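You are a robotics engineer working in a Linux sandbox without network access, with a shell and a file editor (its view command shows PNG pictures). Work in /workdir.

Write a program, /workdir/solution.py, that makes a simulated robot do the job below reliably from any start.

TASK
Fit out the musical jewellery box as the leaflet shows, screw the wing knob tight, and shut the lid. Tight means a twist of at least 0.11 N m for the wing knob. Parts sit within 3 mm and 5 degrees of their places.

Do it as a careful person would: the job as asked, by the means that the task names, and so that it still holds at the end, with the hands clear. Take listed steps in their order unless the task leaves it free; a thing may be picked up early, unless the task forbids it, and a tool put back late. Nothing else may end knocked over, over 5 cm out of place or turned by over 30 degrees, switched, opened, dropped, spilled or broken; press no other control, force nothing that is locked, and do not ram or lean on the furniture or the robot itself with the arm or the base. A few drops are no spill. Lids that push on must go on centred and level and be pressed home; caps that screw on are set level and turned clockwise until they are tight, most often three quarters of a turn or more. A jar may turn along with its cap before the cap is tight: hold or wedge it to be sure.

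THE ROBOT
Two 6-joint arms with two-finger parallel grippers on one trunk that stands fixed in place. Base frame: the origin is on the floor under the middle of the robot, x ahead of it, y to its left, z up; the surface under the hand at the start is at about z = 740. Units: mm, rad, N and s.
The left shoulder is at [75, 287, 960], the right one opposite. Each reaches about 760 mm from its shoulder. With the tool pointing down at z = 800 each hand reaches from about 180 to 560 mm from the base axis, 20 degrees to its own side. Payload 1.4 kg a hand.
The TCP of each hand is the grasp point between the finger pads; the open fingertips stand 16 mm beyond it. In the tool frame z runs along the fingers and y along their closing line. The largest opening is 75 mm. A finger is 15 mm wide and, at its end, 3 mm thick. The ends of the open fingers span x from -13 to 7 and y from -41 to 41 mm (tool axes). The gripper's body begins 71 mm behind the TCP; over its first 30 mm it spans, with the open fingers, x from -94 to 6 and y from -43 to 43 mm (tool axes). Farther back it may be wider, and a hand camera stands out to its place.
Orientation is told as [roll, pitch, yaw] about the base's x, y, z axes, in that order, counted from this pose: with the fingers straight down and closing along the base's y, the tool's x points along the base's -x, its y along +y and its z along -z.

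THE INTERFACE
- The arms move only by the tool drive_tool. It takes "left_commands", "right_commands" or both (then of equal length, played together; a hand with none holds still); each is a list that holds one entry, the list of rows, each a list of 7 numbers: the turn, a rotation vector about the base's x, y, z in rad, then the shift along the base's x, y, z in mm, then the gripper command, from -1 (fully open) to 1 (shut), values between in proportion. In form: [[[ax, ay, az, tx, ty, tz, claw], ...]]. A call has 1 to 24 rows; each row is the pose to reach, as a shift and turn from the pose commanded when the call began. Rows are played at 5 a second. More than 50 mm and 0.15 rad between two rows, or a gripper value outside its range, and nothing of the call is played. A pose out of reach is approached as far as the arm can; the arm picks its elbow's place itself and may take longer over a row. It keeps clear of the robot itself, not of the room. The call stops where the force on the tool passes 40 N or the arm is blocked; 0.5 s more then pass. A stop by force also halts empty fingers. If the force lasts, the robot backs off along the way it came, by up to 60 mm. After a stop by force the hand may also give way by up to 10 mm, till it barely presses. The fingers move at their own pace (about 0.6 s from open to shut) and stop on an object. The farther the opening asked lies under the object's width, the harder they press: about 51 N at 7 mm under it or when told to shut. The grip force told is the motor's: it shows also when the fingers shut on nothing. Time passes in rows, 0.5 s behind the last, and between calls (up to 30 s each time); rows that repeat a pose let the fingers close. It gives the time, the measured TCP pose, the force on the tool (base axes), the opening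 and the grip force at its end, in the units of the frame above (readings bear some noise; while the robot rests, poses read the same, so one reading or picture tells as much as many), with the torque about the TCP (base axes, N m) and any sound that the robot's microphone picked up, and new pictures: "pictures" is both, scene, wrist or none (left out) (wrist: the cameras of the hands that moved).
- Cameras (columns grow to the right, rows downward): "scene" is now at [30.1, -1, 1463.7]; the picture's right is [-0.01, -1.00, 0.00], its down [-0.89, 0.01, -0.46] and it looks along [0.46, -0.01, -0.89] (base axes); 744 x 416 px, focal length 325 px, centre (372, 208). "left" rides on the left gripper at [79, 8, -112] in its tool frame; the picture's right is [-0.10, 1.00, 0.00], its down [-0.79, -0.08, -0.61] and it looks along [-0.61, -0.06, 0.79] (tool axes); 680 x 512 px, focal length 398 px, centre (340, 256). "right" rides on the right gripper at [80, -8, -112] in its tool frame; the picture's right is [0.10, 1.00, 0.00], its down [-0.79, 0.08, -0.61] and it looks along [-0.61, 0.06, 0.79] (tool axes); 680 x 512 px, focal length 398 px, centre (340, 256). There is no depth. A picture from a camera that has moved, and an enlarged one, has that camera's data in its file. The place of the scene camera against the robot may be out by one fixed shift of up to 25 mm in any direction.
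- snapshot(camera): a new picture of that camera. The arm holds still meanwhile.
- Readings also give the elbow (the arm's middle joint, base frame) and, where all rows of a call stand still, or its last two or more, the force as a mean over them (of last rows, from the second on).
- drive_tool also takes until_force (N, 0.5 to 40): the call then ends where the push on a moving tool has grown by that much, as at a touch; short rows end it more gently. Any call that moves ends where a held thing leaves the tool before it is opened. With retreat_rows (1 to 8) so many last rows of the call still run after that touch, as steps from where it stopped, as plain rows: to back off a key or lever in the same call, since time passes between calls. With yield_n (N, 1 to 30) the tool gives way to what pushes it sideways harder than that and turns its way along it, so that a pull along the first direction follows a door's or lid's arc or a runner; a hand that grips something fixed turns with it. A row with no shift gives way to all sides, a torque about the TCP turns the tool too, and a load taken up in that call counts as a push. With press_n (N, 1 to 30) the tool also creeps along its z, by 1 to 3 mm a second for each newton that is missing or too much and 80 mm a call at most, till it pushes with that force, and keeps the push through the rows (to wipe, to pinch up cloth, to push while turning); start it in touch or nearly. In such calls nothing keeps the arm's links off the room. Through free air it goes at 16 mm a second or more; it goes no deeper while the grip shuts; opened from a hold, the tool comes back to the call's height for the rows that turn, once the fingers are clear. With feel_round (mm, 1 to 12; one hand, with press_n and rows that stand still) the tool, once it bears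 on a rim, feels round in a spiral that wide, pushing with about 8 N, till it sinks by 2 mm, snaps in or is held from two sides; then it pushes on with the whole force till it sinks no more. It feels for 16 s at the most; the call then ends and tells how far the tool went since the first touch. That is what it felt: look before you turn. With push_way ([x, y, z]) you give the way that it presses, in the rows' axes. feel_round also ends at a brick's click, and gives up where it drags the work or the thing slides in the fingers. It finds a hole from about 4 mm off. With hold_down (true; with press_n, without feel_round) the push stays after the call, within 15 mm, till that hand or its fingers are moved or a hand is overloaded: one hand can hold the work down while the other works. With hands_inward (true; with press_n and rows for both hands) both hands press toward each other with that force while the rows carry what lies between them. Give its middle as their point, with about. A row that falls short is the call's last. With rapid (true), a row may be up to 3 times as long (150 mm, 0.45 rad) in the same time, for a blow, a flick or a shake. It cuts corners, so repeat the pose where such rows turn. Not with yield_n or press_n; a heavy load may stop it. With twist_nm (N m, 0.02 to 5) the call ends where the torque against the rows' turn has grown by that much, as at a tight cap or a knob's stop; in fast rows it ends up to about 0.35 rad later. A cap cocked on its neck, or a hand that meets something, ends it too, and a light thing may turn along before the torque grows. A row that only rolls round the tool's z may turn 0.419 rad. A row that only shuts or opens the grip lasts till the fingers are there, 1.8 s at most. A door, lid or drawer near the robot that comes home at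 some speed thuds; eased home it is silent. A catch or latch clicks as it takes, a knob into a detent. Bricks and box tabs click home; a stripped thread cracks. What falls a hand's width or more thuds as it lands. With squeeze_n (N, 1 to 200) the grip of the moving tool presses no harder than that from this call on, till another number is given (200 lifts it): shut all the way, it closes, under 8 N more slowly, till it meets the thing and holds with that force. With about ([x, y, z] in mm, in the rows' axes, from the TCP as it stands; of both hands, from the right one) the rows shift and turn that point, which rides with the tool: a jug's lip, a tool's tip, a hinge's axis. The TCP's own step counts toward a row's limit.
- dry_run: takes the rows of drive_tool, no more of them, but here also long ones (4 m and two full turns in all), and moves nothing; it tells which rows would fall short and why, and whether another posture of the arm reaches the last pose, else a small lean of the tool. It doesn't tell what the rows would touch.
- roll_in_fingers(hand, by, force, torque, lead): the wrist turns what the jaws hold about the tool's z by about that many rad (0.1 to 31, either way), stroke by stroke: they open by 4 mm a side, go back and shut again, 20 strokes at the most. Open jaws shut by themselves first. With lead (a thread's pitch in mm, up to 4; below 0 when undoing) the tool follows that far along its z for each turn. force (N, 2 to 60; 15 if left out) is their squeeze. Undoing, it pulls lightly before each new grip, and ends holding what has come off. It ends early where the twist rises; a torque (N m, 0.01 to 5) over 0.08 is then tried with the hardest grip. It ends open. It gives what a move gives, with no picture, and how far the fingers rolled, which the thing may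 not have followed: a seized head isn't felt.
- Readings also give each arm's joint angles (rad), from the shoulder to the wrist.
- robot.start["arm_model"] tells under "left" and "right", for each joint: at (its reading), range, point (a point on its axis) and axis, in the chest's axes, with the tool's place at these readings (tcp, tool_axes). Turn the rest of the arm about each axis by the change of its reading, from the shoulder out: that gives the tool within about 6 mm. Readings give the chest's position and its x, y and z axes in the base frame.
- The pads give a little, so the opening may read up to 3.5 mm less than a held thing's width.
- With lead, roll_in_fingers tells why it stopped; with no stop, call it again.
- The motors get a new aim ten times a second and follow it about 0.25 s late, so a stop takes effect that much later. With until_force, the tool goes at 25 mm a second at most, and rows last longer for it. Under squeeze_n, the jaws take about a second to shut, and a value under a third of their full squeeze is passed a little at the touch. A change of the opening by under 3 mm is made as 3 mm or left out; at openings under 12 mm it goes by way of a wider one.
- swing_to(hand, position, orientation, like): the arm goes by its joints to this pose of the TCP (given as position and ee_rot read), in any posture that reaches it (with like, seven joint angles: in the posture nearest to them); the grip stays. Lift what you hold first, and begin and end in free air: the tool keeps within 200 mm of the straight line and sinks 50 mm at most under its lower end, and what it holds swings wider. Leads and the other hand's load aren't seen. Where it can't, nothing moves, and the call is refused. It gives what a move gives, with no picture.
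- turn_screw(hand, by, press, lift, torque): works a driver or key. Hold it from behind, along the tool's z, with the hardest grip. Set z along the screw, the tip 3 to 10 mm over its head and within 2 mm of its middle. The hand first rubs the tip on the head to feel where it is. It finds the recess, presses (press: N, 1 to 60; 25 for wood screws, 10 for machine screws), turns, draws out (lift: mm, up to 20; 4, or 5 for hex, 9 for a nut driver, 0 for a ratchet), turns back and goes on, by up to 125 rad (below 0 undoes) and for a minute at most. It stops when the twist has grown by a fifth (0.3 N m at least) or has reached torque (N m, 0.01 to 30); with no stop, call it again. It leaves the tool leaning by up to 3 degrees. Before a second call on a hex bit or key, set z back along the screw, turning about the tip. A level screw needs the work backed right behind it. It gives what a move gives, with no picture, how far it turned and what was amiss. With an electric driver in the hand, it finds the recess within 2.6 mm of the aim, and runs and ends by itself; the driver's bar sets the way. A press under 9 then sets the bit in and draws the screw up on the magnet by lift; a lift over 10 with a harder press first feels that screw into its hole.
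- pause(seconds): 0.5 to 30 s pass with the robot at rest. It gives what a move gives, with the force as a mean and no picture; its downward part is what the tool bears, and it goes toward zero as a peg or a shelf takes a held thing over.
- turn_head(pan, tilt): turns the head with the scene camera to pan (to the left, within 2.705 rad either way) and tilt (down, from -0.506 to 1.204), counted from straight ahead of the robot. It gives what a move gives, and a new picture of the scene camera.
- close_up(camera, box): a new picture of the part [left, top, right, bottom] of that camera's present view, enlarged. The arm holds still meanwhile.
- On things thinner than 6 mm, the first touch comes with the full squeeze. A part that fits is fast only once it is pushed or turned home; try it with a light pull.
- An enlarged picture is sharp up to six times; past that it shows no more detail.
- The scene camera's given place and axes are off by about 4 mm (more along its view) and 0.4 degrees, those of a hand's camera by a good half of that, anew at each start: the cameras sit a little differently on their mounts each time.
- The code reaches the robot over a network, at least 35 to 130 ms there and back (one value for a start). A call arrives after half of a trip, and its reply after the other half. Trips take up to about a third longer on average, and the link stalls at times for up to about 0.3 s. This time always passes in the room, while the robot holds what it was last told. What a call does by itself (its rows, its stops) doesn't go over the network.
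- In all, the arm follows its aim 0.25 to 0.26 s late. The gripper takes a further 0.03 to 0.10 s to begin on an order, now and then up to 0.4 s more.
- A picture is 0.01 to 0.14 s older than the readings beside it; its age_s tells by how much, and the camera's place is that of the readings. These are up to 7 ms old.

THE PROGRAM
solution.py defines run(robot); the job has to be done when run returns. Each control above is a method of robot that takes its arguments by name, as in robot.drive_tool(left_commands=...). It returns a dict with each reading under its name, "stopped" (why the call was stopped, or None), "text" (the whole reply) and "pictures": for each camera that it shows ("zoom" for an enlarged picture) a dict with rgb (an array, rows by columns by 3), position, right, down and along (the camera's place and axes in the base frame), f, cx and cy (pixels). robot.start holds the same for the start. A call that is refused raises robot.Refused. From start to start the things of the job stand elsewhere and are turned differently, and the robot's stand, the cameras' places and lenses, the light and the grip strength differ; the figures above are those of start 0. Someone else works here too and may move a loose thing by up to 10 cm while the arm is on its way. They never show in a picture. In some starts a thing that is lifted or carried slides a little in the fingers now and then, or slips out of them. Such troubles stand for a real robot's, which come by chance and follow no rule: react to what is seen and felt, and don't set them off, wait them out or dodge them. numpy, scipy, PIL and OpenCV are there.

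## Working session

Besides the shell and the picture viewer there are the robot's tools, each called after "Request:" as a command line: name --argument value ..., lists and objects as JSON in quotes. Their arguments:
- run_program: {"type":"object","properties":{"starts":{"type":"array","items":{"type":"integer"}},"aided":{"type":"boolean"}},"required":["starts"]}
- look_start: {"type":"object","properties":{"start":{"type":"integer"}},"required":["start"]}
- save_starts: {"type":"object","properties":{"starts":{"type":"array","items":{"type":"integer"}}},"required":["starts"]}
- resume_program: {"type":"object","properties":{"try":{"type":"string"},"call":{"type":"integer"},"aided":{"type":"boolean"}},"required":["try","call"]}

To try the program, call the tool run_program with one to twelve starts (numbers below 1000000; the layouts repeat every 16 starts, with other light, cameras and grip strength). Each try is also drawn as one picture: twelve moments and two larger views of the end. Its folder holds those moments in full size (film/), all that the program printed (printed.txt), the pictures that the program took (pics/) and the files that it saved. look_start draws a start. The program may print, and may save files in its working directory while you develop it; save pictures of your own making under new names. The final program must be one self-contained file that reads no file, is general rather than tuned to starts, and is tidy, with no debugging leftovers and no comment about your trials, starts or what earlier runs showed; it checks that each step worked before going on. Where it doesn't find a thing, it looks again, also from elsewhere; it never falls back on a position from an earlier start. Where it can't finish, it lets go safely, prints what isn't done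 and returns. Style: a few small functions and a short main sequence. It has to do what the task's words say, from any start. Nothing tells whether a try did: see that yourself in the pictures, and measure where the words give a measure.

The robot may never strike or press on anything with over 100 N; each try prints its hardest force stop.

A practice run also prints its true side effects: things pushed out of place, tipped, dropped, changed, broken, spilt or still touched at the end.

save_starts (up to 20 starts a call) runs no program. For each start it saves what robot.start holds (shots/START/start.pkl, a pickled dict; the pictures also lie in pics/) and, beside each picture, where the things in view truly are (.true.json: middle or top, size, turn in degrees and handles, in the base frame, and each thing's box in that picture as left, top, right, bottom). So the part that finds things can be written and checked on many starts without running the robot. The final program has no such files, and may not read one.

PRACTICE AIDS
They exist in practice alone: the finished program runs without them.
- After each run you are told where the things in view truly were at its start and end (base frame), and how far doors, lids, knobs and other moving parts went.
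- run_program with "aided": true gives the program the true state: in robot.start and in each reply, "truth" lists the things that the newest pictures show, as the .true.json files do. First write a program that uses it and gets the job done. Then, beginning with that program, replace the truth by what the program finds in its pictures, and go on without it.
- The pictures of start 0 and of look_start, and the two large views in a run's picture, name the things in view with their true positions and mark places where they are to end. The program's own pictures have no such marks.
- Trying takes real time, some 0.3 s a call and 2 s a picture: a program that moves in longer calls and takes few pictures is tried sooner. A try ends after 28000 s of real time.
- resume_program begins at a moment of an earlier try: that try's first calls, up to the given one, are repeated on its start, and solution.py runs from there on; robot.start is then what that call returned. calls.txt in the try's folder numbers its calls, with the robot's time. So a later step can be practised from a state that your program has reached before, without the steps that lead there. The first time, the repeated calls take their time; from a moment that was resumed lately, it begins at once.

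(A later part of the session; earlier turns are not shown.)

```bash
cd /workdir && cat src/a_geom.py src/b_shape.py src/c_fit.py
```

```text
from dataclasses import dataclass, replace
from functools import cache, partial
from itertools import islice, pairwise, product, takewhile

import cv2
import numpy as np
from scipy import ndimage
from scipy.spatial import ConvexHull
from scipy.spatial.distance import cdist
from scipy.spatial.transform import Rotation

TABLE = 740.0
DEG = np.pi / 180
BOTH = (1, -1)


# ---------------------------------------------------------------- poses

def move(x=0.0, y=0.0, z=0.0):
    T = np.eye(4)
    T[:3, 3] = x, y, z
    return T


def turn(axis, angle):
    i, j = {'x': (1, 2), 'y': (2, 0), 'z': (0, 1)}[axis]
    T = np.eye(4)
    T[i, i] = T[j, j] = np.cos(angle)
    T[j, i], T[i, j] = np.sin(angle), -np.sin(angle)
    return T


def inv(T):
    M = np.eye(4)
    M[:3, :3], M[:3, 3] = T[:3, :3].T, -T[:3, :3].T @ T[:3, 3]
    return M


def apply(T, points):
    return np.asarray(points, float) @ T[:3, :3].T + T[:3, 3]


def nudge(T, d):
    """T shifted by d[:3] and turned about its own origin by d[3:], both in the outer axes."""
    M = T.copy()
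    M[:3, :3] = Rotation.from_rotvec(d[3:]).as_matrix() @ T[:3, :3]
    M[:3, 3] += d[:3]
    return M


def between(A, B):
    """The nudge that takes A to B."""
    return np.r_[B[:3, 3] - A[:3, 3], Rotation.from_matrix(B[:3, :3] @ A[:3, :3].T).as_rotvec()]


def raised(T, height):
    return move(z=height) @ T


def heading(T):
    return np.arctan2(T[1, 0], T[0, 0])


def flat(x, y, yaw, z=TABLE):
    return move(x, y, z) @ turn('z', yaw)


def norm(v):
    return float(np.linalg.norm(v))


DOWN = turn('y', np.pi)


# ---------------------------------------------------------------- shapes

def block(x0, x1, y0, y1, z0, z1):
    return np.array([(x, y, z) for x in (x0, x1) for y in (y0, y1) for z in (z0, z1)], float)


def lathe(profile, x=0.0, y=0.0, sides=24):
    """An upright round body from (radius, height) pairs."""
    a = np.arange(sides) * 2 * np.pi / sides
    return np.array([(x + r * np.cos(t), y + r * np.sin(t), z) for r, z in profile for t in a])


def slab(length, width, radius, profile, sides=4):
    """A body with a rounded oblong plan from (inset, height) pairs."""
    points = []
    for k, (sx, sy) in enumerate(((1, 1), (-1, 1), (-1, -1), (1, -1))):
        for a in (k + np.linspace(0, 1, sides + 1)) * np.pi / 2:
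            points += [(sx * (length / 2 - radius) + (radius - inset) * np.cos(a),
                        sy * (width / 2 - radius) + (radius - inset) * np.sin(a), z) for inset, z in profile]
    return np.array(points)


def disc(radius, x, y, z, sides=16):
    """A hole or a dot, of which only the rim matters."""
    return lathe([(radius, z), (radius, z + 0.05)], x, y, sides)


def plank(corners, thickness=5.1):
    return np.array([(x, y, z) for x, z in corners for y in (-thickness / 2, thickness / 2)])


def rounding(radius, z, way):
    """The (inset, height) pairs of a rounded top (way 1) or bottom (way -1)."""
    return [(radius * (1 - np.cos(a)), z - way * radius * (1 - np.sin(a))) for a in np.linspace(0, np.pi / 2, 4)]


class Shape:
    """A union of convex solids, with points spread along their edges."""

    def __init__(self, solids, step=2.0, crease=35):
        self.solids, self.step, self.crease, self.planes, rows = solids, step, crease, [], []
        self.corners = np.vstack(solids)
        self.radius = np.hypot(*self.corners[:, :2].T).max()
        first = 0
        for corners in solids:
            hull = ConvexHull(corners)
            self.planes.append(np.unique(hull.equations.round(5), axis=0))
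            for i, others in enumerate(hull.neighbors):
                for k, j in enumerate(others):
                    n1, n2 = hull.equations[i, :3], hull.equations[j, :3]
                    if i < j and n1 @ n2 < 0.99999:
                        a, b = np.delete(hull.simplices[i], k)
                        n = max(1, round(norm(corners[b] - corners[a]) / step))
                        rows += [(first + a, first + b, (m + 0.5) / n, *n1, *n2) for m in range(n)]
            first += len(corners)
        rows = np.array(rows)
        self.ends, self.share = rows[:, :2].astype(int), rows[:, 2:3]
        a, b = self.corners[self.ends[:, 0]], self.corners[self.ends[:, 1]]
        self.points = a + (b - a) * self.share
        self.along = (b - a) / np.linalg.norm(b - a, axis=1, keepdims=True)
        self.n1, self.n2 = rows[:, 3:6], rows[:, 6:9]
        self.sharp = (self.n1 * self.n2).sum(1) < np.cos(crease * DEG)
        touching = sum(((self.points @ p[:, :3].T + p[:, 3]).max(1) < 0.02).astype(int) for p in self.planes)
        self.free = touching < 2

    def hides(self, eye, points, margin=-0.05):
        """Which points lie behind or in the shape, grown by margin, as seen from eye."""
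        hidden = np.zeros(len(points), bool)
        for p in self.planes:
            at_eye = p[:, :3] @ eye + p[:, 3] - margin
            at_point = points @ p[:, :3].T + p[:, 3] - margin
            cross = at_eye / (at_eye - at_point + 1e-12)
            enter = np.where((at_eye > 0) & (at_point <= 0), cross, 0).max(1)
            leave = np.where((at_eye <= 0) & (at_point > 0), cross, 1).min(1)
            hidden |= (enter < leave) & ~((at_eye > 0) & (at_point > 0)).any(1)
        return hidden

    def distance(self, points):
        """About how far the nearest of the points lies outside the shape."""
        outside = np.maximum(self.corners.min(0) - points, points - self.corners.max(0)).max(1)
        near = points[outside < 12]
        if not len(near):
            return outside.min()
        return min(12, *((near @ p[:, :3].T + p[:, 3]).max(1).min() for p in self.planes))

    def edges(self, eye):
        """The numbers of the edge points that show from eye."""
        sight = eye - self.points
        f1, f2 = (sight * self.n1).sum(1) > 0, (sight * self.n2).sum(1) > 0
        found = np.flatnonzero(self.free & ((f1 != f2) | (self.sharp & f1)))
        return found[~self.hides(eye, self.points[found])]


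def joined(*placed, step=3.0):
    return Shape([apply(T, solid) for shape, T in placed for solid in shape.solids], step)


# ---------------------------------------------------------------- fitting shapes to pictures

class View:
    """A picture and the pose of its camera."""

    def __init__(self, picture):
        self.rgb, self.f = picture['rgb'], picture['f']
        self.centre = np.array([picture['cx'], picture['cy']]) - 0.5
        self.size = np.array(self.rgb.shape[1::-1])
        self.pose = move(*picture['position'])
        self.pose[:3, :3] = Rotation.from_matrix(np.c_[picture['right'], picture['down'], picture['along']]).as_matrix()
        self.tone = cv2.GaussianBlur(np.log(self.rgb.astype(np.float32) + 20), (0, 0), 0.7)
        self.blockers, self.mask = [], np.ones(self.rgb.shape[:2], bool)

    @property
    def eye(self):
        return self.pose[:3, 3]

    def project(self, points):
        p = apply(inv(self.pose), points)
        return self.centre + self.f * p[..., :2] / np.maximum(p[..., 2:], 1)

    def on_level(self, pixels, z):
        rays = np.c_[(np.reshape(pixels, (-1, 2)) - self.centre) / self.f, np.ones(np.size(pixels) // 2)]
        rays = rays @ self.pose[:3, :3].T
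        return self.eye + rays * (z - self.eye[2]) / rays[:, 2:]

    def shows(self, points, border=4):
        uv = self.project(points)
        seen = ((uv > border) & (uv < self.size - 1 - border)).all(1) & ((points - self.eye) @ self.pose[:3, 2] > 20)
        seen[seen] = self.mask[tuple(uv[seen].astype(int).T[::-1])]
        for shape, T, margin in self.blockers:
            seen[seen] = ~shape.hides(apply(inv(T), self.eye), apply(inv(T), points[seen]), margin)
        return seen

    def silhouette(self, shape, T):
        covered = np.zeros(self.mask.shape, np.uint8)
        for solid in shape.solids:
            cv2.fillConvexPoly(covered, cv2.convexHull(self.project(apply(T, solid)).astype(np.int32)), 1)
        return covered > 0

    def sample(self, uv):
        uv = uv.astype(np.float32)
        return cv2.remap(self.tone, uv[..., 0], uv[..., 1], cv2.INTER_LINEAR, borderMode=cv2.BORDER_REPLICATE)


def contrast(step):
    """How much two neighbouring tones differ; a change of hue counts more than one of brightness."""
    grey = step.mean(-1, keepdims=True)
    return np.sqrt(grey[..., 0] ** 2 + 3 * ((step - grey) ** 2).sum(-1))


def outline(view, shape, T):
    """The edge points of a posed shape that the view shows: numbers, places, pixels and outward unit normals."""
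    index = shape.edges(apply(inv(T), view.eye))
    index = index[view.shows(apply(T, shape.points[index]))]
    points = apply(T, shape.points[index])
    uv = view.project(points)
    tangent, outward = (view.project(points + 0.1 * way[index] @ T[:3, :3].T) - uv for way in (shape.along, shape.n1 + shape.n2))
    normal = tangent[:, ::-1] * (1, -1) / (np.linalg.norm(tangent, axis=1, keepdims=True) + 1e-9)
    return index, points, uv, np.copysign(1, (normal * outward).sum(1, keepdims=True)) * normal


def rarity(normal):
    """Weights, of mean one, that give the few edges in an odd direction their say."""
    sector = np.round(np.arctan2(normal[:, 1], normal[:, 0]) * 8 / np.pi).astype(int) % 8
    counts = np.bincount(sector, minlength=8)
    weight = (counts + np.roll(counts, 1) + np.roll(counts, -1) + 0.03 * len(normal))[sector] ** -0.7
    return sector, weight / weight.mean()


def edge_profiles(view, uv, normal, reach):
    """Edge strength, from 0 to 1, at whole pixels along each normal."""
    offsets = np.arange(-reach - 2, reach + 3)
    line = uv[:, None] + offsets[:, None] * normal[:, None]
    side = (normal[:, ::-1] * (1, -1))[:, None]
    tones = [view.sample(line + k * side) for k in (-1.5, 0, 1.5)]
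    mean = sum(tones) / 3
    across = contrast(mean[:, 2:] - mean[:, :-2]) / 2
    along = contrast(tones[2] - tones[0])[:, 1:-1] / 3
    strength = np.maximum(across - 0.8 * along - 0.006, 0)
    return strength / (strength + 0.03), across


def match_edges(view, uv, normal, reach):
    """For each point, the offset along its normal to the likeliest edge, and how sure that edge is."""
    strength, across = edge_profiles(view, uv, normal, reach)
    peak = (across[:, 1:-1] >= across[:, 2:]) & (across[:, 1:-1] > across[:, :-2])
    offsets = np.arange(-reach, reach + 1)
    merit = peak * strength[:, 1:-1] * np.exp(-0.5 * (offsets / (0.7 * reach)) ** 2)
    best, rows = merit.argmax(1), np.arange(len(uv))
    a, b, c = (across[rows, best + k] for k in range(3))
    fine = np.clip(0.5 * (a - c) / (a - 2 * b + c - 1e-9), -0.5, 0.5)
    return offsets[best] + fine, (peak * strength[:, 1:-1])[rows, best]


def refine(views, shape, T, spread, reaches=(10, 6, 4, 3, 2), prior=None):
    """Draws a posed shape onto the edges in the views.

    spread is the prior's doubt in mm and rad and, where a seventh is given, the pixels by which blur may swell the outline.
    Gives the pose, the share of its outline that is borne out, and the pose's information matrix."""
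    prior = T if prior is None else prior
    belief = np.diag(1 / np.r_[spread, 1e-4][:7] ** 2)
    support, information = 0.0, belief
    for reach in reaches:
        rows, offsets, sure = [], [], []
        for view in views:
            _, points, uv, normal = outline(view, shape, T)
            if len(uv):
                offset, weight = match_edges(view, uv, normal, reach)
                local = apply(inv(view.pose), points)
                slope = np.c_[normal, -(normal * local[:, :2]).sum(1) / local[:, 2]] * view.f / local[:, 2:]
                slope = slope @ view.pose[:3, :3].T
                rows.append(np.c_[slope, np.cross(points - T[:3, 3], slope), np.ones(len(uv))])
                offsets.append(offset)
                sure.append(weight * rarity(normal)[1])
        if sum(map(len, rows)) < 10:
            return T, 0.0, belief[:6, :6]
        rows, offsets, sure = np.vstack(rows), np.concatenate(offsets), np.concatenate(sure)
        d, back = np.zeros(7), np.r_[between(T, prior), 0]
        for scale in reach * np.array([0.7, 0.45, 0.3, 0.22]):
            weight = sure / (1 + ((offsets - rows @ d) / scale) ** 2) ** 2 / max(1.0, 2 * scale) ** 2
            information = belief + rows.T @ (rows * weight[:, None])
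            d = np.linalg.solve(information, rows.T @ (weight * offsets) + belief @ back)
        support = float(np.mean(sure * np.exp(-0.5 * (offsets - rows @ d) ** 2)))
        T = nudge(T, d[:6])
    return T, support, information[:6, :6]


def slide_onto(view, shape, T, reach, turns=(0.0,), grain=1.2, keep=3):
    """The best few poses among those that are T slid across the view and turned about the vertical."""
    poses = [nudge(T, np.array([0, 0, 0, 0, 0, angle])) for angle in turns]
    drawn = [(M, *outline(view, shape, M)[1:]) for M in poses]
    drawn = [item for item in drawn if len(item[1]) > 10]
    if not drawn:
        return []
    scale = view.f / np.mean([apply(inv(view.pose), points)[:, 2].mean() for _, points, _, _ in drawn])
    cell = max(1.0, grain * scale)
    n = int(np.ceil(reach * scale / cell))
    spanned = np.vstack([uv for _, _, uv, _ in drawn])
    corner = spanned.min(0) - (n + 2) * cell
    grid = corner + cell * np.moveaxis(np.indices((np.ptp(spanned, axis=0) / cell).astype(int) + 2 * n + 6), 0, -1)
    grid = grid.transpose(1, 0, 2).astype(np.float32)
    tone = cv2.remap(cv2.GaussianBlur(view.tone, (0, 0), 0.45 * cell), grid, None, cv2.INTER_LINEAR)
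    seen = ndimage.minimum_filter(cv2.remap(view.mask.astype(np.uint8), grid, None, cv2.INTER_NEAREST), 5) > 0
    gy, gx = np.gradient(tone, axis=(0, 1))
    slopes = np.array([contrast(gx * np.cos(a) + gy * np.sin(a)) for a in np.arange(8) * np.pi / 8])
    maps = np.maximum(slopes - np.roll(slopes, 4, 0) - 0.006, 0)
    maps = np.where(seen, maps / (maps + 0.04), 0.2).astype(np.float32)
    windows = np.lib.stride_tricks.sliding_window_view(maps, (2 * n + 1, 2 * n + 1), (1, 2))
    found = []
    for M, _, uv, normal in drawn:
        thin = 1 + len(uv) // 300
        col, row = (np.round((uv[::thin] - corner) / cell).astype(int) - n).T
        sector, weight = rarity(normal[::thin])
        score = np.average(windows[sector, row, col], axis=0, weights=weight)
        for r, c in np.argwhere((score == ndimage.maximum_filter(score, 5)) & (score > 0.75 * score.max())):
            found.append((score[r, c], move(*view.pose[:3, :2] @ (c - n, r - n) * cell / scale) @ M))
    return [M for _, M in sorted(found, key=lambda item: -item[0])[:keep]]


def locate(view, shape, T, spread, reach, variants=((0,) * 6,)):
    """The best fit of a shape within reach mm of T, or of T nudged by one of the variants, and its support."""
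    def best(guesses):
        rough = sorted((refine([view], shape, M, spread, (9, 6, 4), T) for M in guesses), key=lambda fit: -fit[1])
        return max((refine([view], shape, M, spread, (4, 3, 2, 2), T) for M, _, _ in rough[:3]), key=lambda fit: fit[1])

    grain = max(0.8, shape.radius / 60)
    starts = [nudge(T, np.array(d)) for d in variants]
    fit = best([T] + [M for start in starts for M in slide_onto(view, shape, start, reach, grain=grain, keep=2)])
    for _ in range(3):
        rival = best(neighbours(view, shape, fit[0], fit[2])) if fit[1] else fit
        if rival[1] < fit[1] + 0.01:
            break
        fit = rival
    return fit[:2]


def neighbours(view, shape, T, information):
    """Poses that put the outline some pixels away, since a fit may have caught on an edge next to the right one."""
    _, points, uv, normal = outline(view, shape, T)
    units = np.array([1, 1, 1, *[1 / shape.radius] * 3])
    for way in np.linalg.eigh(information * units * units[:, None])[1].T * units:
        moved = view.project(apply(nudge(T, way) @ inv(T), points)) - uv
        size = min(1 / (np.sqrt(np.mean((moved * normal).sum(1) ** 2)) + 1e-6), 0.012 * shape.radius + 0.2)
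        yield from (nudge(T, pixels * size * way) for pixels in (-12, -5, 5, 12))
```

```bash
cd /workdir && cat src/d_models.py src/e_arm.py src/e_kit.py
```

```text
# ---------------------------------------------------------------- the gripper and the kit

TIP = 15.7
FINGER = ((TIP, -5.9, 6.2, 2.68), (-14.1, -27.6, 8.5, 6.1), (-51.3, -51.3, 8.5, 21.5), (-69, -64, 8.5, 21.6))
RAIL = block(-94, 4, -58, 58, -80, -66)
LENS = Shape([lathe([(35, -165), (55, -135), (55, -95), (35, -65)], 80, 0, 8)], 15)  # the room that the robot keeps round a camera


def fingers(gap, sections=FINGER):
    """Both fingers in the tool frame, from their sections: z, least x, greatest x and thickness."""
    rings = [[(x, gap / 2 + y, z) for x, y in ((a, 0), (b, 0), (b, thick), (a, 0.8 * thick))]
             for z, a, b, thick in sections]
    return [np.array(p + q) * (1, side, 1) for side in (1, -1) for p, q in zip(rings, rings[1:])]


@cache
def gripper(gap):
    """The fingers, and with some room to spare the rail, the wrist and the camera."""
    return Shape(fingers(gap) + [block(-96, 11, -gap / 2 - 26, gap / 2 + 26, -80, -66), block(-98, 10, -58, 58, -108, -76),
                                 lathe([(42, -108), (62, -140), (62, -240)], -44, 0, 10),
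                                 block(0, 108, -25, 25, -142, -106)], step=8)


HINGE = move(0, 67.45, 34)
BOX = Shape([block(-105, 105, -60, 60, 0, 6)]
            + [block(-112, 112, 60 * s, 67 * s, 0, 34) for s in BOTH]
            + [block(105 * s, 112 * s, -60, 60, 0, 34) for s in BOTH]
            + [block(a, b, 57 * s, 60 * s, 6, 31) for s in BOTH for a, b in ((-102, -38.2), (-31.8, 31.8), (38.2, 102))]
            + [block(102 * s, 105 * s, 3.2 * t, 60 * t, 6, 31) for s in BOTH for t in BOTH]
            + [lathe([(2.3, 6), (2.3, 13.3), (1.5, 17.3)], 21 * s, 37.5, 12) for s in BOTH]
            + [lathe([(1.8, 71.3 * s - 10), (1.8, 71.3 * s + 10)], 35, 67, 12)[:, ::-1] for s in BOTH], step=3)
LID = Shape([block(-112, 112, a, b, 0, 33) for a, b in ((-134.45, -127.55), (-7.3, -0.45))]
            + [block(105 * s, 112 * s, -127.55, -7.3, 0, 33) for s in BOTH]
            + [block(-105, 105, a, b, 29.6, 33) for a, b in ((-127.55, -117.6), (-17.5, -7.3))]
            + [block(95.2 * s, 105 * s, -117.6, -17.5, 29.6, 33) for s in BOTH], step=4)


def lid_at(angle):
    return HINGE @ turn('x', -angle)


@cache
def with_lid(angle):
    return joined((BOX, move()), (LID, lid_at(angle)))


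OPEN_BOX = with_lid(np.pi)
CONTENTS = Shape([block(-104, 104, -59, 59, 0, 37.5), block(-14, 14, 24, 51, 37.5, 60)], 10)
LONG_DIVIDER = Shape([plank([(-102.8, 0), (102.8, 0), (104.6, 1.8), (104.6, 12.5), (-104.6, 12.5), (-104.6, 1.8)]),
                      plank([(31.9, 12.5), (31.9, 23.5), (30.7, 26), (-30.7, 26), (-31.9, 23.5), (-31.9, 12.5)])]
                     + [plank([(38.1, 12.5), (104.6, 12.5), (104.6, 26), (39.3, 26), (38.1, 23.5)]) * (s, 1, 1)
                        for s in BOTH], step=1.5)
SHORT_DIVIDER = Shape([plank([(-59.5, 13.3), (59.5, 13.3), (59.5, 26), (-59.5, 26)])]
                      + [plank([(3, 0), (57.7, 0), (59.5, 1.8), (59.5, 13.3), (3, 13.3)]) * (s, 1, 1) for s in BOTH],
                      step=1.5)
RACK = Shape([block(-45, 45, -62.5, 62.5, 0, 8)]
             + [block(-45, 45, y + 3.1 * s, y + 9.1 * s, 8, 15) for y in (-45, 0, 45) for s in BOTH], step=3)
MOVEMENT = Shape([slab(56, 44, 2, [(0, 0), (0, 4)], 2), lathe([(13, 4), (13, 22), (12, 23)], 0, 8),
                  lathe([(2.55, 23), (2.55, 34), (1.7, 35)], 0, 8, 12),
                  lathe([(5.55, -16.7), (5.55, 16.7)], 11.7, -14.4, 16)[:, ::-1]]
                 + [disc(3, 21 * s, 8, 4) for s in BOTH]
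                 + [block(18.9 * s, 23.1 * s, -20, -9, 4, 22.9) for s in BOTH], step=1.5)
COVER = Shape([slab(62, 52.4, 2.2, [(0, 0), (0, 4.8)], 2), disc(3.4, 0, 8, 4.8)], step=1.5)
KNOB = Shape([lathe([(6, 0), (6, 12), (5, 13)]), disc(2.85, 0, 0, -0.05, 12), block(-8.5, 8.5, -2, 2, 13.1, 22)]
             + [lathe([(7.5, -2.03), (7.5, 2.03)], 8.5 * s, 18.5)[:, [0, 2, 1]] for s in BOTH], step=1)
ROLL = Shape([slab(20.7, 53, 2, [(0, 0), (0, 17.6)], 2), slab(20.7, 53.3, 9.5, [(0, 17.6)] + rounding(6, 31.5, 1), 3)],
             step=1.5, crease=170)
PILLOW = Shape([slab(62, 49, 8.8, rounding(6.1, 0, -1) + rounding(5.8, 34, 1), 3)], step=2)
PAD = Shape([slab(62, 51.8, 1, [(0, 0), (0, 29.2)], 2)]
            + [disc(1.95, 14.2 * i, 13.2 * j, 29.6, 8) for i in (-1.5, -0.5, 0.5, 1.5) for j in (-1, 0, 1)], step=2)
REST = Shape([slab(130, 60, 1.5, [(0, 0), (0, 5)], 1)], step=3)
LEAFLET = Shape([np.array([(x, y + k, z) for x in (-210, 210) for y, z in ((0, 0), (130, 265)) for k in (0, 4)], float)],
                step=5)
STAND = Shape([block(-200, 167, -430, 430, 805, 875)] + [lathe([(65, 875), (65, 1020)], 60, 300 * s, 12) for s in BOTH],
              step=15)


# ---------------------------------------------------------------- the arms

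SIDE = {'left': -1, 'right': 1}
LOW = np.array([-2.58, -1.53, 0.42, -1.535, 0.035, -2.059])
HIGH = np.array([3.01, 2.05, 3.05, 1.535, 3.106, 2.059])
STRETCHED = np.cos(LOW[2] - np.arctan2(60, 245))  # the cosine of the elbow's least bend
SLACK = np.array([0.0065, 0.018, 0.019, 0.015, 0.013, 0.014])  # rad by which friction holds a joint back
JOLT = np.array([0.003, 0.038, 0.022, 0.022, 0.016, 0.016])  # rad that a short jerk needs to stir a joint
YIELD = np.array([0.12, 0.6, 0.55, 0.55, 0.35, 0.45])  # the share of the rest of the jerk that the joint then moves
STIFFNESS = np.array([80e3, 80e3, 80e3, 10e3, 10e3, 10e3])  # N mm to the rad
WRIST_TO_TCP = move(44, 0, 166.25)


def links(side, q):
    """The frames of the elbow, the forearm's end, the wrist and the tool."""
    s = SIDE[side]
    elbow = move(60, -300 * s, 960) @ turn('z', s * q[0]) @ move(20) @ turn('y', q[1]) @ move(z=264) @ turn('y', q[2])
    forearm = elbow @ move(-60, 0, 245)
    wrist = forearm @ turn('y', q[3]) @ move(z=74) @ turn('x', s * (q[4] - np.pi / 2)) @ turn('z', s * q[5])
    return elbow, forearm, wrist, wrist @ WRIST_TO_TCP


def forward(side, q):
    return links(side, q)[-1]


def wrist_angles(side, swing, T):
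    """The pitch of the whole arm and the last two joint angles that give the tool the orientation of T."""
    s, B = SIDE[side], turn('z', -swing) @ T
    return (np.arctan2(B[0, 2], B[2, 2]) % (2 * np.pi), np.pi / 2 - s * np.arcsin(np.clip(B[1, 2], -1, 1)),
            s * np.arctan2(B[1, 0], B[1, 1]))


def joints(side, T):
    """The joint angles for a tool pose; out of reach, the elbow comes out below its range."""
    s, forearm = SIDE[side], np.hypot(60, 245)
    wrist = (T @ inv(WRIST_TO_TCP))[:3, 3] - (60, -300 * s, 960)
    swing = np.arctan2(wrist[1], wrist[0])
    pitch, lean, roll = wrist_angles(side, swing, T)
    out, up = np.hypot(*wrist[:2]) - 20 - 74 * np.sin(pitch), wrist[2] - 74 * np.cos(pitch)
    c = (out ** 2 + up ** 2 - 264 ** 2 - forearm ** 2) / (2 * 264 * forearm)
    bend = np.arccos(np.clip(c, -1, STRETCHED))
    shoulder = np.arctan2(out, up) - np.arctan2(forearm * np.sin(bend), 264 + forearm * np.cos(bend))
    elbow = bend + np.arctan2(60, 245)
    return np.array([s * swing, shoulder, elbow - 3 * max(c - STRETCHED, 0), pitch - shoulder - elbow, lean, roll])


def leeway(q):
    """How far the joints are from their limits; a stretched arm and a wrist that is bent square count as at theirs."""
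    return float(min((q - LOW).min(), (HIGH - q).min(), (q[2] - 0.55) / 2, (1.45 - abs(q[4] - np.pi / 2)) / 2))


def levers(side, q, point=move()):
    """For each joint, the shift and turn that it gives a point of the tool."""
    return np.array([between(forward(side, q) @ point, forward(side, q + d) @ point) for d in 1e-5 * np.eye(6)]) / 1e-5


def strain(side, q, force):
    """By how much the joints have to be aimed past q for the tool to push with this force."""
    return levers(side, q)[:, :3] @ force / STIFFNESS


# ---------------------------------------------------------------- the job

def pinch(x, y, z, across, width, approach=move()):
    """Fingertips that come down to a point of a thing and close across its x or y on that width."""
    return move(x, y, z) @ approach @ turn('z', np.pi / 2 * (across == 'x')) @ DOWN, width


@dataclass(frozen=True, eq=False)
class Kind:
    """How a sort of thing looks and how it is handled."""
    name: str
    shape: Shape
    colour: str = ''
    patch: float = 0  # the width of its patch of that colour
    share: float = 0  # of its silhouette that has the colour, at least
    merit: float = 0.47  # of a fit that is believed, at least
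    pinches: tuple = ()
    squeeze: float = 50
    entry: float = 25.5  # the height over its seat at which it has to be in line
    drop: float = 0  # the greatest height over its seat at which it may be let go
    proud: float = 4.5  # how far a corner may seem to stand up when it sits well
    twist: float = 0  # the turn that makes it fast on its seat
    twofold: bool = False  # whether it looks the same after half a turn
    rests: tuple = (move(),)  # the ways in which it lies at the start
    stands: bool = True  # whether it can be set down upright on the table


@dataclass(eq=False)
class Thing:
    kind: Kind
    pose: np.ndarray = None  # None while it isn't known
    holder: 'Thing' = None  # the rack or the box that it is in
    slot: np.ndarray = None  # its pose on the holder
    lookout: tuple = None  # a hand, and its pose on the box, for a look at the thing in there
    fallen: bool = False


SOFT = 5  # the squeeze for things that give
JEWEL_BOX = Kind('box', OPEN_BOX, 'walnut', 200, 0.3, 0.42)
LEAFLET_KIND = Kind('leaflet', LEAFLET)
DIVIDER_RACK = Kind('rack', RACK, 'wood', 110, 0.35)
PARTS_REST = Kind('rest', REST, 'wood', 60, 0.2, twofold=True)
LONG = Kind('long divider', LONG_DIVIDER, 'wood', 40, 0.4, 0.55, (pinch(0, 0, 12, 'y', 5.1),), twofold=True, stands=False)
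SHORT = Kind('short divider', SHORT_DIVIDER, 'wood', 40, 0.4, 0.55, tuple(pinch(27 * s, 0, 12, 'y', 5.1) for s in BOTH),
             twofold=True, stands=False)
WORKS = Kind('movement', MOVEMENT, 'brass', 35, 0.12, 0.47, (pinch(0, 8, 14, 'x', 26),), entry=11)
PLATE = Kind('cover', COVER, 'brass', 50, 0.4, 0.55, (pinch(0, 0, 1, 'x', 62),), 25, 12, 6, 2.2, rests=(move(z=14), move()))
WING_KNOB = Kind('wing knob', KNOB, 'steel', 25, 0.1, 0.43,
                 (pinch(0, 0, 15.5, 'y', 4), pinch(0, -5, 3, 'x', 12, turn('x', -108 * DEG))), 30, 2.1, twist=80 * DEG,
                 twofold=True, rests=(move(z=9.9) @ turn('x', 108 * DEG), move()))
RING_ROLL = Kind('ring roll', ROLL, 'burgundy', 30, 0.4, 0.56, (pinch(0, 0, 19, 'y', 53), pinch(0, 0, 12, 'x', 20.7)),
                 SOFT, drop=17, twofold=True)
CUSHION = Kind('pillow', PILLOW, 'cream', 50, 0.25, 0.6, (pinch(0, 0, 19, 'y', 49), pinch(0, 0, 19, 'x', 62)),
               SOFT, drop=16, twofold=True)
EARRING_PAD = Kind('earring pad', PAD, 'black', 55, 0.5, 0.5, (pinch(0, 0, 19, 'y', 51.8), pinch(0, 0, 19, 'x', 62)),
                   SOFT, drop=16, twofold=True)

FLOOR = 6.2
SEATS = [(LONG, move(z=FLOOR)), *((SHORT, flat(35 * s, 0, np.pi / 2, FLOOR)) for s in BOTH), (WORKS, move(0, 29.5, FLOOR)),
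         (PLATE, move(0, 29.5, 29.2)), (WING_KNOB, move(0, 37.5, 39.1)),
         *((RING_ROLL, move(x, -29.7, FLOOR)) for x in (-91, -48.6, -69.8)), (EARRING_PAD, move(69.8, -29.7, FLOOR)),
         *((CUSHION, move(69.8 * s, 29.7, FLOOR)) for s in (-1, 1))]


def laden(thing, things):
    """The shape of a thing together with the dividers that are in it."""
    riders = [(t.kind.shape, t.slot) for t in things if t.holder is thing and t.kind in (LONG, SHORT)]
    return joined((thing.kind.shape, move()), *riders) if riders else thing.kind.shape


def kit():
    """The things on the table, the box first."""
    rack = Thing(DIVIDER_RACK)
    return [Thing(JEWEL_BOX), Thing(LEAFLET_KIND), rack,
            *(Thing(kind, holder=rack, slot=move(0, y, 8.05)) for kind, y in ((LONG, 45), (SHORT, 0), (SHORT, -45))),
            *map(Thing, (PARTS_REST, PLATE, WORKS, CUSHION, CUSHION, EARRING_PAD, *[RING_ROLL] * 3, WING_KNOB))]
```

```bash
cd /workdir && cat src/f_hand.py src/g_find.py
```

```text
class Trouble(Exception):
    """A step went wrong, and things may no longer be where they were."""


class Link:
    """The robot, with its latest readings."""

    def __init__(self, robot):
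        self.robot, self.state = robot, robot.start

    def call(self, name, **arguments):
        try:
            reply = getattr(self.robot, name)(**arguments)
        except self.robot.Refused as refusal:
            raise Trouble(f'{name} was refused: {refusal}')
        if 'left_position' in reply:
            self.state = reply
        return reply


class Hand:
    """One arm with its camera.

    The joints stick and give, so they are aimed past their goals. The tool lies off its readings; what
    the camera shows of that is kept as an offset of the wrist's joints and a shift."""

    def __init__(self, link, side):
        self.link, self.side = link, side
        self.aim, self.in_step, self.claw, self.learnt = self.read, True, -1.0, False
        self.offset, self.shift, self.jolt = np.zeros(6), np.zeros(3), np.array([JOLT, JOLT])
        self.mount = inv(self.read) @ View(link.state['pictures'][side]).pose
        self.load = self.held = self.form = None  # the thing in the fingers, its pose in the tool frame and its shape
        self.grasped, self.width = None, 0.0  # that pose as it was meant, and the width that is pinched

    def reading(self, name):
        return self.link.state[f'{self.side}_{name}']

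    @property
    def read(self):
        T = move(*self.reading('position'))
        T[:3, :3] = Rotation.from_euler('xyz', self.reading('ee_rot')).as_matrix()
        return T @ DOWN

    @property
    def q(self):
        return joints(self.side, self.read)

    @property
    def gap(self):
        return self.reading('finger_gap')

    @property
    def pose(self):
        return self.place(self.q)

    def place(self, q):
        return move(*self.shift) @ forward(self.side, q + self.offset)

    def solve(self, T):
        return joints(self.side, move(*-self.shift) @ T) - self.offset

    def correct(self, T):
        """Takes note that the tool truly is at T."""
        q = self.q
        self.offset[3:] = np.array(wrist_angles(self.side, SIDE[self.side] * q[0], T)) - q[3:] - (q[1] + q[2], 0, 0)
        self.shift += T[:3, 3] - self.pose[:3, 3]

    def resync(self):
        """After a move that was cut short, agrees with the robot again on the commanded pose; needs free air."""
        if not self.in_step:
            self.aim = self.read
            self.link.call('swing_to', hand=self.side, position=self.reading('position'), orientation=self.reading('ee_rot'))
            self.in_step = True

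    def drive(self, poses, **options):
        """One call that takes the tool through these commanded poses."""
        rows = [[*np.roll(between(self.aim, T), 3).tolist(), self.claw] for T in poses]
        reply = self.link.call('drive_tool', **{f'{self.side}_commands': [rows]}, **options)
        fault = reply['stopped'] or next((reply[key] for key in reply if 'out of reach' in key), None)
        self.aim, self.in_step = (self.read, False) if fault else (poses[-1], self.in_step)
        if fault and (self.load or 'left the tool' not in str(fault)):
            raise Trouble(f'a move was cut short: {fault}')

    def play(self, aims):
        """Takes the arm through these aims for its joints."""
        poses = [forward(self.side, np.clip(q, LOW + 0.005, HIGH - 0.005)) for q in aims]
        while poses:
            rows = [self.aim]
            while poses and len(rows) < 25:
                d = between(rows[-1], poses[0])
                n = int(max(norm(d[:3]) / 48, norm(d[3:]) / 0.145)) + 1
                rows.append(nudge(rows[-1], d / n) if n > 1 else poses.pop(0))
            self.drive(rows[1:])

    def follow(self, path, press=0.0):
        """Follows a path of joint angles, aiming ahead by what friction holds back, and to press down with so many N."""
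        path = np.array(path)
        if (path < LOW - 0.04).any() or (path > HIGH + 0.04).any():
            raise Trouble(f'the {self.side} hand does not reach there')
        ahead = path[np.minimum(np.arange(len(path)) + 2, len(path) - 1)] - np.vstack([self.q, path[:-1]])
        aims = path + 0.85 * SLACK * np.clip(ahead / 0.002, -1, 1) + [strain(self.side, q, (0, 0, -press)) for q in path]
        self.play([*aims, aims[-1]])

    def glide(self, T, step=10.0, press=0.0):
        """Goes to T along a straight line, at most step mm a row."""
        start = self.pose
        d = between(start, T)
        n = int(max(norm(d[:3]) / step, norm(d[3:]) / (0.005 * step))) + 1
        self.follow([self.solve(nudge(start, d * (k + 1) / n)) for k in range(n)], press)

    def tap(self, error, point):
        """Moves a point of the tool by a few mm with one jerk, too short for a sticking joint to slip far."""
        q, weights = self.q, np.array([1, 1, 0.7, 45, 45, 80])
        effects = levers(self.side, q, point) * weights
        wanted = np.linalg.solve(effects @ effects.T + np.diag([10, 10, 90, 10, 10, 10]) ** 2, effects @ (error * weights))
        wanted *= min(1, 0.014 / (abs(wanted).max() + 1e-9))
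        way = np.sign(wanted) * (abs(wanted) * np.linalg.norm(effects, axis=1) > 0.25)
        side = (way < 0).astype(int), np.arange(6)
        jerk = way * (self.jolt[side] + abs(wanted) / YIELD)
        while norm(between(self.aim, forward(self.side, q + jerk))[:3]) > 47.5 and jerk[1:3].any():
            jerk[1 + (abs(jerk[2]) > 0)] = 0
        self.play([q + jerk, q])
        self.jolt[side] += 0.55 * abs(np.sign(jerk)) * way * (q + wanted - self.q) / np.maximum(YIELD, 0.3)
        self.jolt = np.clip(self.jolt, JOLT - 0.016, JOLT + 0.014)

    def settle(self, T, within, point=move(z=TIP), over=(0, 0)):
        """Taps a point of the tool to within so many mm of its place at T, or of the shoulder's arc at these heights over it."""
        for count in range(12):
            error, arc = between(self.pose @ point, T @ point), levers(self.side, self.q, point)[1]
            error += arc / arc[2] * np.clip(-error[2], *over)
            if norm(error * (1, 1, 0.4, 15, 15, 60)) < within * (1 + 0.04 * count):
                break
            self.tap(error, point)

    def dip(self, depth, point):
        """Lowers the tool by the shoulder alone; the other joints stick, so that it keeps to a known arc."""
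        q = self.q
        swing = np.eye(6)[1] * (np.sign(depth) * SLACK[1] - depth / levers(self.side, q, point)[1, 2])
        self.play([q + share * swing for share in (0.4, 0.55, 0.7, 0.85, 1, 1)])

    def peck(self, place, over=5):
        """Lowers the load lightly through a place from over it; gives the height over there at which it comes to rest."""
        def height():
            return (self.pose @ self.held - place)[2, 3]

        if height() < over - 1:
            self.dip(height() - over - 3, self.held)
        self.settle(place @ inv(self.held), 0.45, self.held, (over - 1, over + 6))
        before = between(place, self.pose @ self.held)
        self.dip(height() + 11, self.held)
        note('peck', before, between(place, self.pose @ self.held), self.reading('contact_force')[2])
        return height()

    def rise(self, height, back=0):
        """Draws the tool back and up, and in or out as far as the arm needs for that."""
        T = raised(self.pose @ move(z=-back), height)
        ways = [move(*apply(turn('z', SIDE[self.side] * self.q[0]), (-inward, 0, 0))) @ T for inward in (0, 15, -15, 35, -35, 70)]
        self.glide(max(ways, key=lambda M: min(leeway(self.solve(M)), 0)), 8)

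    def grip(self, gap, squeeze=200):
        """Sets the fingers and waits till they have come to rest."""
        self.claw = float(np.clip(1 - gap / 37.5, -1, 1))
        for _ in range(7):
            before = self.gap
            self.drive([self.aim], squeeze_n=squeeze)
            if abs(self.gap - gap) < 1.5 or abs(self.gap - before) < 0.4 and self.reading('finger_force') > 0.3 * min(squeeze, 20):
                break

    def slacken(self):
        """Takes the strain off the joints."""
        self.play([self.q])

    def look(self):
        """A view from the camera, posed in the tool frame, with the fingers masked."""
        view = View(self.link.call('snapshot', camera=self.side)['pictures'][self.side])
        view.pose = self.mount
        view.mask = ~ndimage.maximum_filter(view.silhouette(Shape(fingers(self.gap + 3.5) + [RAIL], 50), np.eye(4)), 9)
        return view

    def seize(self, thing, hold):
        self.slacken()
        self.grip(0, thing.kind.squeeze)
        note('seize', self.gap, hold.width)
        shape, soft = thing.kind.shape, thing.kind.squeeze == SOFT
        if not hold.width * (0.6 if soft else 0.92) - 2.5 < self.gap < hold.width + 4:
            thing.pose = None
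            raise Trouble(f'the fingers missed the {thing.kind.name}')
        squash = np.eye(3) - soft * (1 - self.gap / hold.width) * np.diag(hold.grasp[:3, 1].round() ** 2)
        self.load, self.held, self.grasped, self.width = thing, inv(hold.askew), inv(hold.grasp), hold.width
        self.form = Shape([solid @ squash for solid in shape.solids], shape.step, shape.crease)

    def check_load(self, view):
        """Sees how the load sits in the fingers."""
        T, support = locate(view, self.form, self.grasped, (2, 0.5, 1.5, 0.012, 0.04, 0.02, 0.6), 6,
                            [np.zeros(6), between(self.grasped, self.held)])
        note('held', support, between(self.grasped, T))
        if support < 0.25:
            raise Trouble(f'the {self.load.kind.name} has slipped')
        self.held = T

    def calibrate(self, views):
        """Finds how the camera sits on its mount from views of the open fingers."""
        shape, spread = Shape(fingers(75, FINGER[:3]), 1.5, 170), (3, 3, 3, 0.01, 0.01, 0.01)
        for view in views:
            view.pose, view.mask = self.mount, np.ones_like(view.mask)
            view.blockers = [(Shape([block(-70, 20, -70, 70, -60, -46)], 50), np.eye(4), 0)]
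        guesses = [np.eye(4)] + [T for view in views for T in slide_onto(view, shape, np.eye(4), 6, grain=0.6, keep=2)]
        fits = [refine(views, shape, T, spread, (8, 6, 4, 3, 2, 2), np.eye(4)) for T in guesses]
        self.mount = inv(max(fits, key=lambda fit: fit[1])[0]) @ self.mount


# ---------------------------------------------------------------- finding things on the table

AREA = (130, 870, -700, 500)  # the part of the table that is searched: least and greatest x and y
SCALE = 1.25  # pixels to the mm in a plan


def plan_of(views, rise=0.0):
    """Joins views from one spot into a picture that looks straight down; unseen pixels are masked."""
    x0, x1, y0, y1 = AREA
    eye, size = views[0].eye + (0, 0, rise), (int((y1 - y0) * SCALE), int((x1 - x0) * SCALE))
    picture = dict(rgb=np.zeros((*size[::-1], 3), np.uint8), f=SCALE * (eye[2] - TABLE), position=eye,
                   cx=SCALE * (y1 - eye[1]), cy=SCALE * (x1 - eye[0]),
                   right=(0, -1, 0), down=(-1, 0, 0), along=(0, 0, -1))
    ground = View(picture).on_level(np.mgrid[:size[0], :size[1]].T, TABLE)
    seen = np.zeros(len(ground), bool)
    for view in views:
        uv = view.project(ground - (0, 0, rise)).astype(np.float32)
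        new = view.shows(ground - (0, 0, rise), 0) & ~seen
        warped = cv2.remap(view.rgb, uv.reshape(*size[::-1], 2), None, cv2.INTER_CUBIC)
        picture['rgb'].reshape(-1, 3)[new] = warped.reshape(-1, 3)[new]
        seen |= new
    plan = View(picture)
    plan.mask = seen.reshape(size[::-1])
    return plan


def hues(plan):
    """Masks of the pixels that have each colour of the kit, judged against the grey of the table around them."""
    light = plan.tone.mean(-1)
    slope = np.hypot(*np.gradient(cv2.GaussianBlur(light, (0, 0), 0.7)))
    detail = slope > max(0.02, 4.5 * np.median(slope[plan.mask]))
    plain = plan.mask & ~ndimage.maximum_filter(detail, 9) & (np.ptp(plan.tone, axis=2) < 0.3) & (light > 4.2)
    usual = np.median(plan.tone[plain], axis=0)
    plain &= abs(light - usual.mean()) < 0.35
    weight = cv2.blur(plain.astype(np.float32), (251, 251))[..., None] + 0.05
    d = plan.tone - usual - cv2.blur((plan.tone - usual) * plain[..., None], (251, 251)) / weight
    light, red, yellow = d.mean(-1), d[..., 0] - d[..., 1], d[..., 1] - d[..., 2]
    found = dict(burgundy=(red > 0.45) & (yellow < 0.1), walnut=(red > 0.25) & (light < -0.25) & (yellow < 0.7),
                 cream=(light > 0.1) & (red < 0.13) & (yellow > 0.04) & (yellow < 0.3),
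                 black=(light < -0.6) & (abs(red) < 0.2) & (abs(yellow) < 0.3),
                 brass=(yellow > np.clip(2 * red, 0.28, 0.65)) | ((light > 0.35) & (red > 0.06) & (yellow > 0.14)),
                 wood=(abs(light) < 0.6) & (red > 0.1) & (red < 0.35) & (yellow > 0.18) & (yellow < 0.6),
                 bare=plain, steel=detail & ndimage.minimum_filter((abs(red) < 0.12) & (abs(yellow) < 0.15), 9))
    return {name: mask & plan.mask for name, mask in found.items()}


def seeds(mask, width, share, count):
    """The middles of the patches, about that many mm wide, that hold at least that share of the mask."""
    size = int(width * SCALE / 3)
    dense = cv2.resize(mask.astype(np.float32), None, fx=1 / 3, fy=1 / 3, interpolation=cv2.INTER_AREA)
    dense = cv2.GaussianBlur(dense, (0, 0), size / 3)
    peaks = np.argwhere((dense == ndimage.maximum_filter(dense, size)) & (dense > 0.6 * share))
    return [3 * p[::-1] + 1 for p in sorted(peaks, key=lambda p: -dense[tuple(p)])[:count]]


def sightings(plan, colour, kind, shape, rests, doubt=2.0):
    """The poses in which the plan shows this shape, best first, each with its merit; doubt is that of the height."""
    found = []
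    for rest in rests:
        corners = apply(rest, shape.corners)
        middle = (corners.min(0) + corners.max(0)) / 2
        lying = move(*-middle[:2]) @ rest
        centred = Shape([apply(lying, s) for s in shape.solids], max(1.0, shape.radius / 25), shape.crease)
        grain = max(0.9, centred.radius / 28)
        turns = np.arange(0, 180 if kind.twofold and rest[2, 2] > 0.9 else 360, 2.2 * grain / centred.radius / DEG) * DEG
        reaches = (round(2.5 * grain + 2), round(1.5 * grain + 2), round(grain + 2), 3, 2)
        for pixel in seeds(colour, kind.patch, kind.share, int(3 + 300 / kind.patch)):
            x, y, _ = plan.on_level(pixel, TABLE + middle[2])[0]
            fits = [refine([plan], centred, T, (8, 8, doubt, 0.01, 0.01, 0.1), reaches)[:2]
                    for T in slide_onto(plan, centred, flat(x, y, 0), 0.6 * max(centred.radius, kind.patch), turns,
                                        grain, 5)]
            for T, support in sorted(fits, key=lambda fit: -fit[1])[:1]:
                shown = len(outline(plan, centred, T)[0]) / len(centred.edges(apply(inv(T), plan.eye)))
                inside = plan.silhouette(centred, T) & plan.mask
                if shown > 0.35 and colour[inside].mean() > kind.share:
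                    found.append((support * shown ** 0.2, flat(*T[:2, 3], heading(T), T[2, 3]) @ lying))
    return sorted(found, key=lambda item: -item[0])


def leaflet_behind(plan, box):
    """The pose of the leaflet's foot, which stands across the table beyond the box."""
    foot, x = Shape([LEAFLET.corners * (1, 0.3, 0.3)], step=5), apply(box, OPEN_BOX.corners)[:, 0].max()
    guesses = slide_onto(plan, foot, flat(x + 50, box[1, 3], 0), 150, np.arange(-105, -74, 2.5) * DEG, 4, 20)
    fits = [refine([plan], foot, T, (8, 8, 1, 0.003, 0.003, 0.1))[:2] for T in guesses if T[0, 3] > x - 10]
    return max(fits, key=lambda fit: fit[1], default=[flat(x + 20, box[1, 3], -np.pi / 2)])[0]


def scene_views(link):
    """Enlarged views from the head that tile the table."""
    whole = View(link.call('turn_head', pan=0, tilt=1.0)['pictures']['scene'])
    uv = whole.project(np.array([(x, y, TABLE) for x in (AREA[0] + 40, AREA[1]) for y in AREA[2:]]))
    low, high = np.maximum(uv.min(0), 0), np.minimum(uv.max(0), whole.size)
    counts = np.ceil((high - low) / (whole.size * whole.f / 1200 - 2)).astype(int)
    cell = ((high - low) / counts / whole.size).max() * whole.size + 2
    corners = product(*(np.linspace(a, b, n) for a, b, n in zip(low, high - cell, counts)))
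    return [View(link.call('close_up', camera='scene', box=[*corner, *(corner + cell)])['pictures']['zoom'])
            for corner in corners]


def head_view(link, points):
    """An enlarged view from the head that takes in these points."""
    whole = View(link.call('turn_head', pan=0, tilt=1.0)['pictures']['scene'])
    uv = whole.project(points)
    cell = min(1, ((np.ptp(uv, axis=0) + 40) / whole.size).max()) * whole.size
    corner = np.clip((uv.min(0) + uv.max(0) - cell) / 2, 0, whole.size - cell)
    return View(link.call('close_up', camera='scene', box=[*corner, *(corner + cell)])['pictures']['zoom'])


def scene_plan(views, rise):
    """The plan of the table from the head's views, raised by that much, without the robot's dark stand."""
    plan = plan_of(views, rise)
    dark = (plan.tone[:, int(150 * SCALE):int(850 * SCALE)].mean(-1) < 4.3).mean(1) > 0.8
    dark[:int((AREA[1] - 270) * SCALE)] = False
    if dark.any():
        plan.mask[dark.argmax() - 3:, :int((AREA[3] + 510) * SCALE)] = False
    return plan


def ways_to_lie(shape):
    """The poses of a shape on each face of its convex hull that it can come to rest on."""
    hull, rests = ConvexHull(shape.corners), []
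    faces, numbers = np.unique(hull.equations.round(3), axis=0, return_inverse=True)
    a, b, c = shape.corners[hull.simplices].swapaxes(0, 1)
    areas = np.bincount(numbers, np.linalg.norm(np.cross(b - a, c - a), axis=1))
    for face in faces[areas > 0.3 * areas.max()]:
        rests.append(move(z=-face[3]))
        rests[-1][:3, :3] = Rotation.align_vectors([0, 0, -1], face[:3])[0].as_matrix()
    return rests


def borne(T, things):
    """Whether the cover at T is as high as it has to be there: on the pegs of the rest, or else on the table."""
    return all((abs(apply(inv(rest.pose), T[:3, 3])[:2]) < (65, 30)).all() == (T[2, 3] > TABLE + 9)
               for rest in things if rest.kind is PARTS_REST and rest.pose is not None)


def find(plan, things):
    """Gives a pose to each thing without one that the plan shows; holders come before what lies on them."""
    colours, taken = hues(plan), np.zeros(plan.mask.shape, bool)
    for thing in sorted(things, key=lambda thing: thing.pose is None):
        kind = thing.kind
        if thing.pose is None and thing.holder and thing.holder.pose is not None:
            thing.pose = thing.holder.pose @ thing.slot
        if thing.pose is None and kind is LEAFLET_KIND and things[0].pose is not None:
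            thing.pose = leaflet_behind(plan, things[0].pose)
        if thing.pose is None and not thing.holder and kind.colour:
            shape = laden(thing, things)
            rests = [*kind.rests, *(ways_to_lie(shape) if thing.fallen else [])]
            thing.pose = next((T for merit, T in sightings(plan, colours[kind.colour] & ~taken, kind, shape, rests)
                               if merit > kind.merit and (kind is not PLATE or borne(T, things))), None)
        if thing.pose is not None and kind is not PARTS_REST:
            taken |= ndimage.maximum_filter(plan.silhouette(kind.shape, thing.pose), 5 if kind.colour == 'wood' else 11)
    return colours['bare'] | taken


def known_ground(plan, known, things):
    """Points of the table, among the things on it, with nothing unknown around them."""
    room = ndimage.distance_transform_edt(ndimage.binary_closing(known, iterations=8)) / SCALE
    points = np.array(list(product(range(260, 520, 20), range(-460, 420, 20))), float)
    hull = ConvexHull(np.vstack([apply(thing.pose, thing.kind.shape.corners)[:, :2] for thing in things])).equations
    col, row = plan.project(np.c_[points, np.full(len(points), TABLE)]).astype(int).T
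    return points[(room[row, col] > 45) & ((points @ hull[:, :2].T + hull[:, 2]).max(1) < -15)]
```

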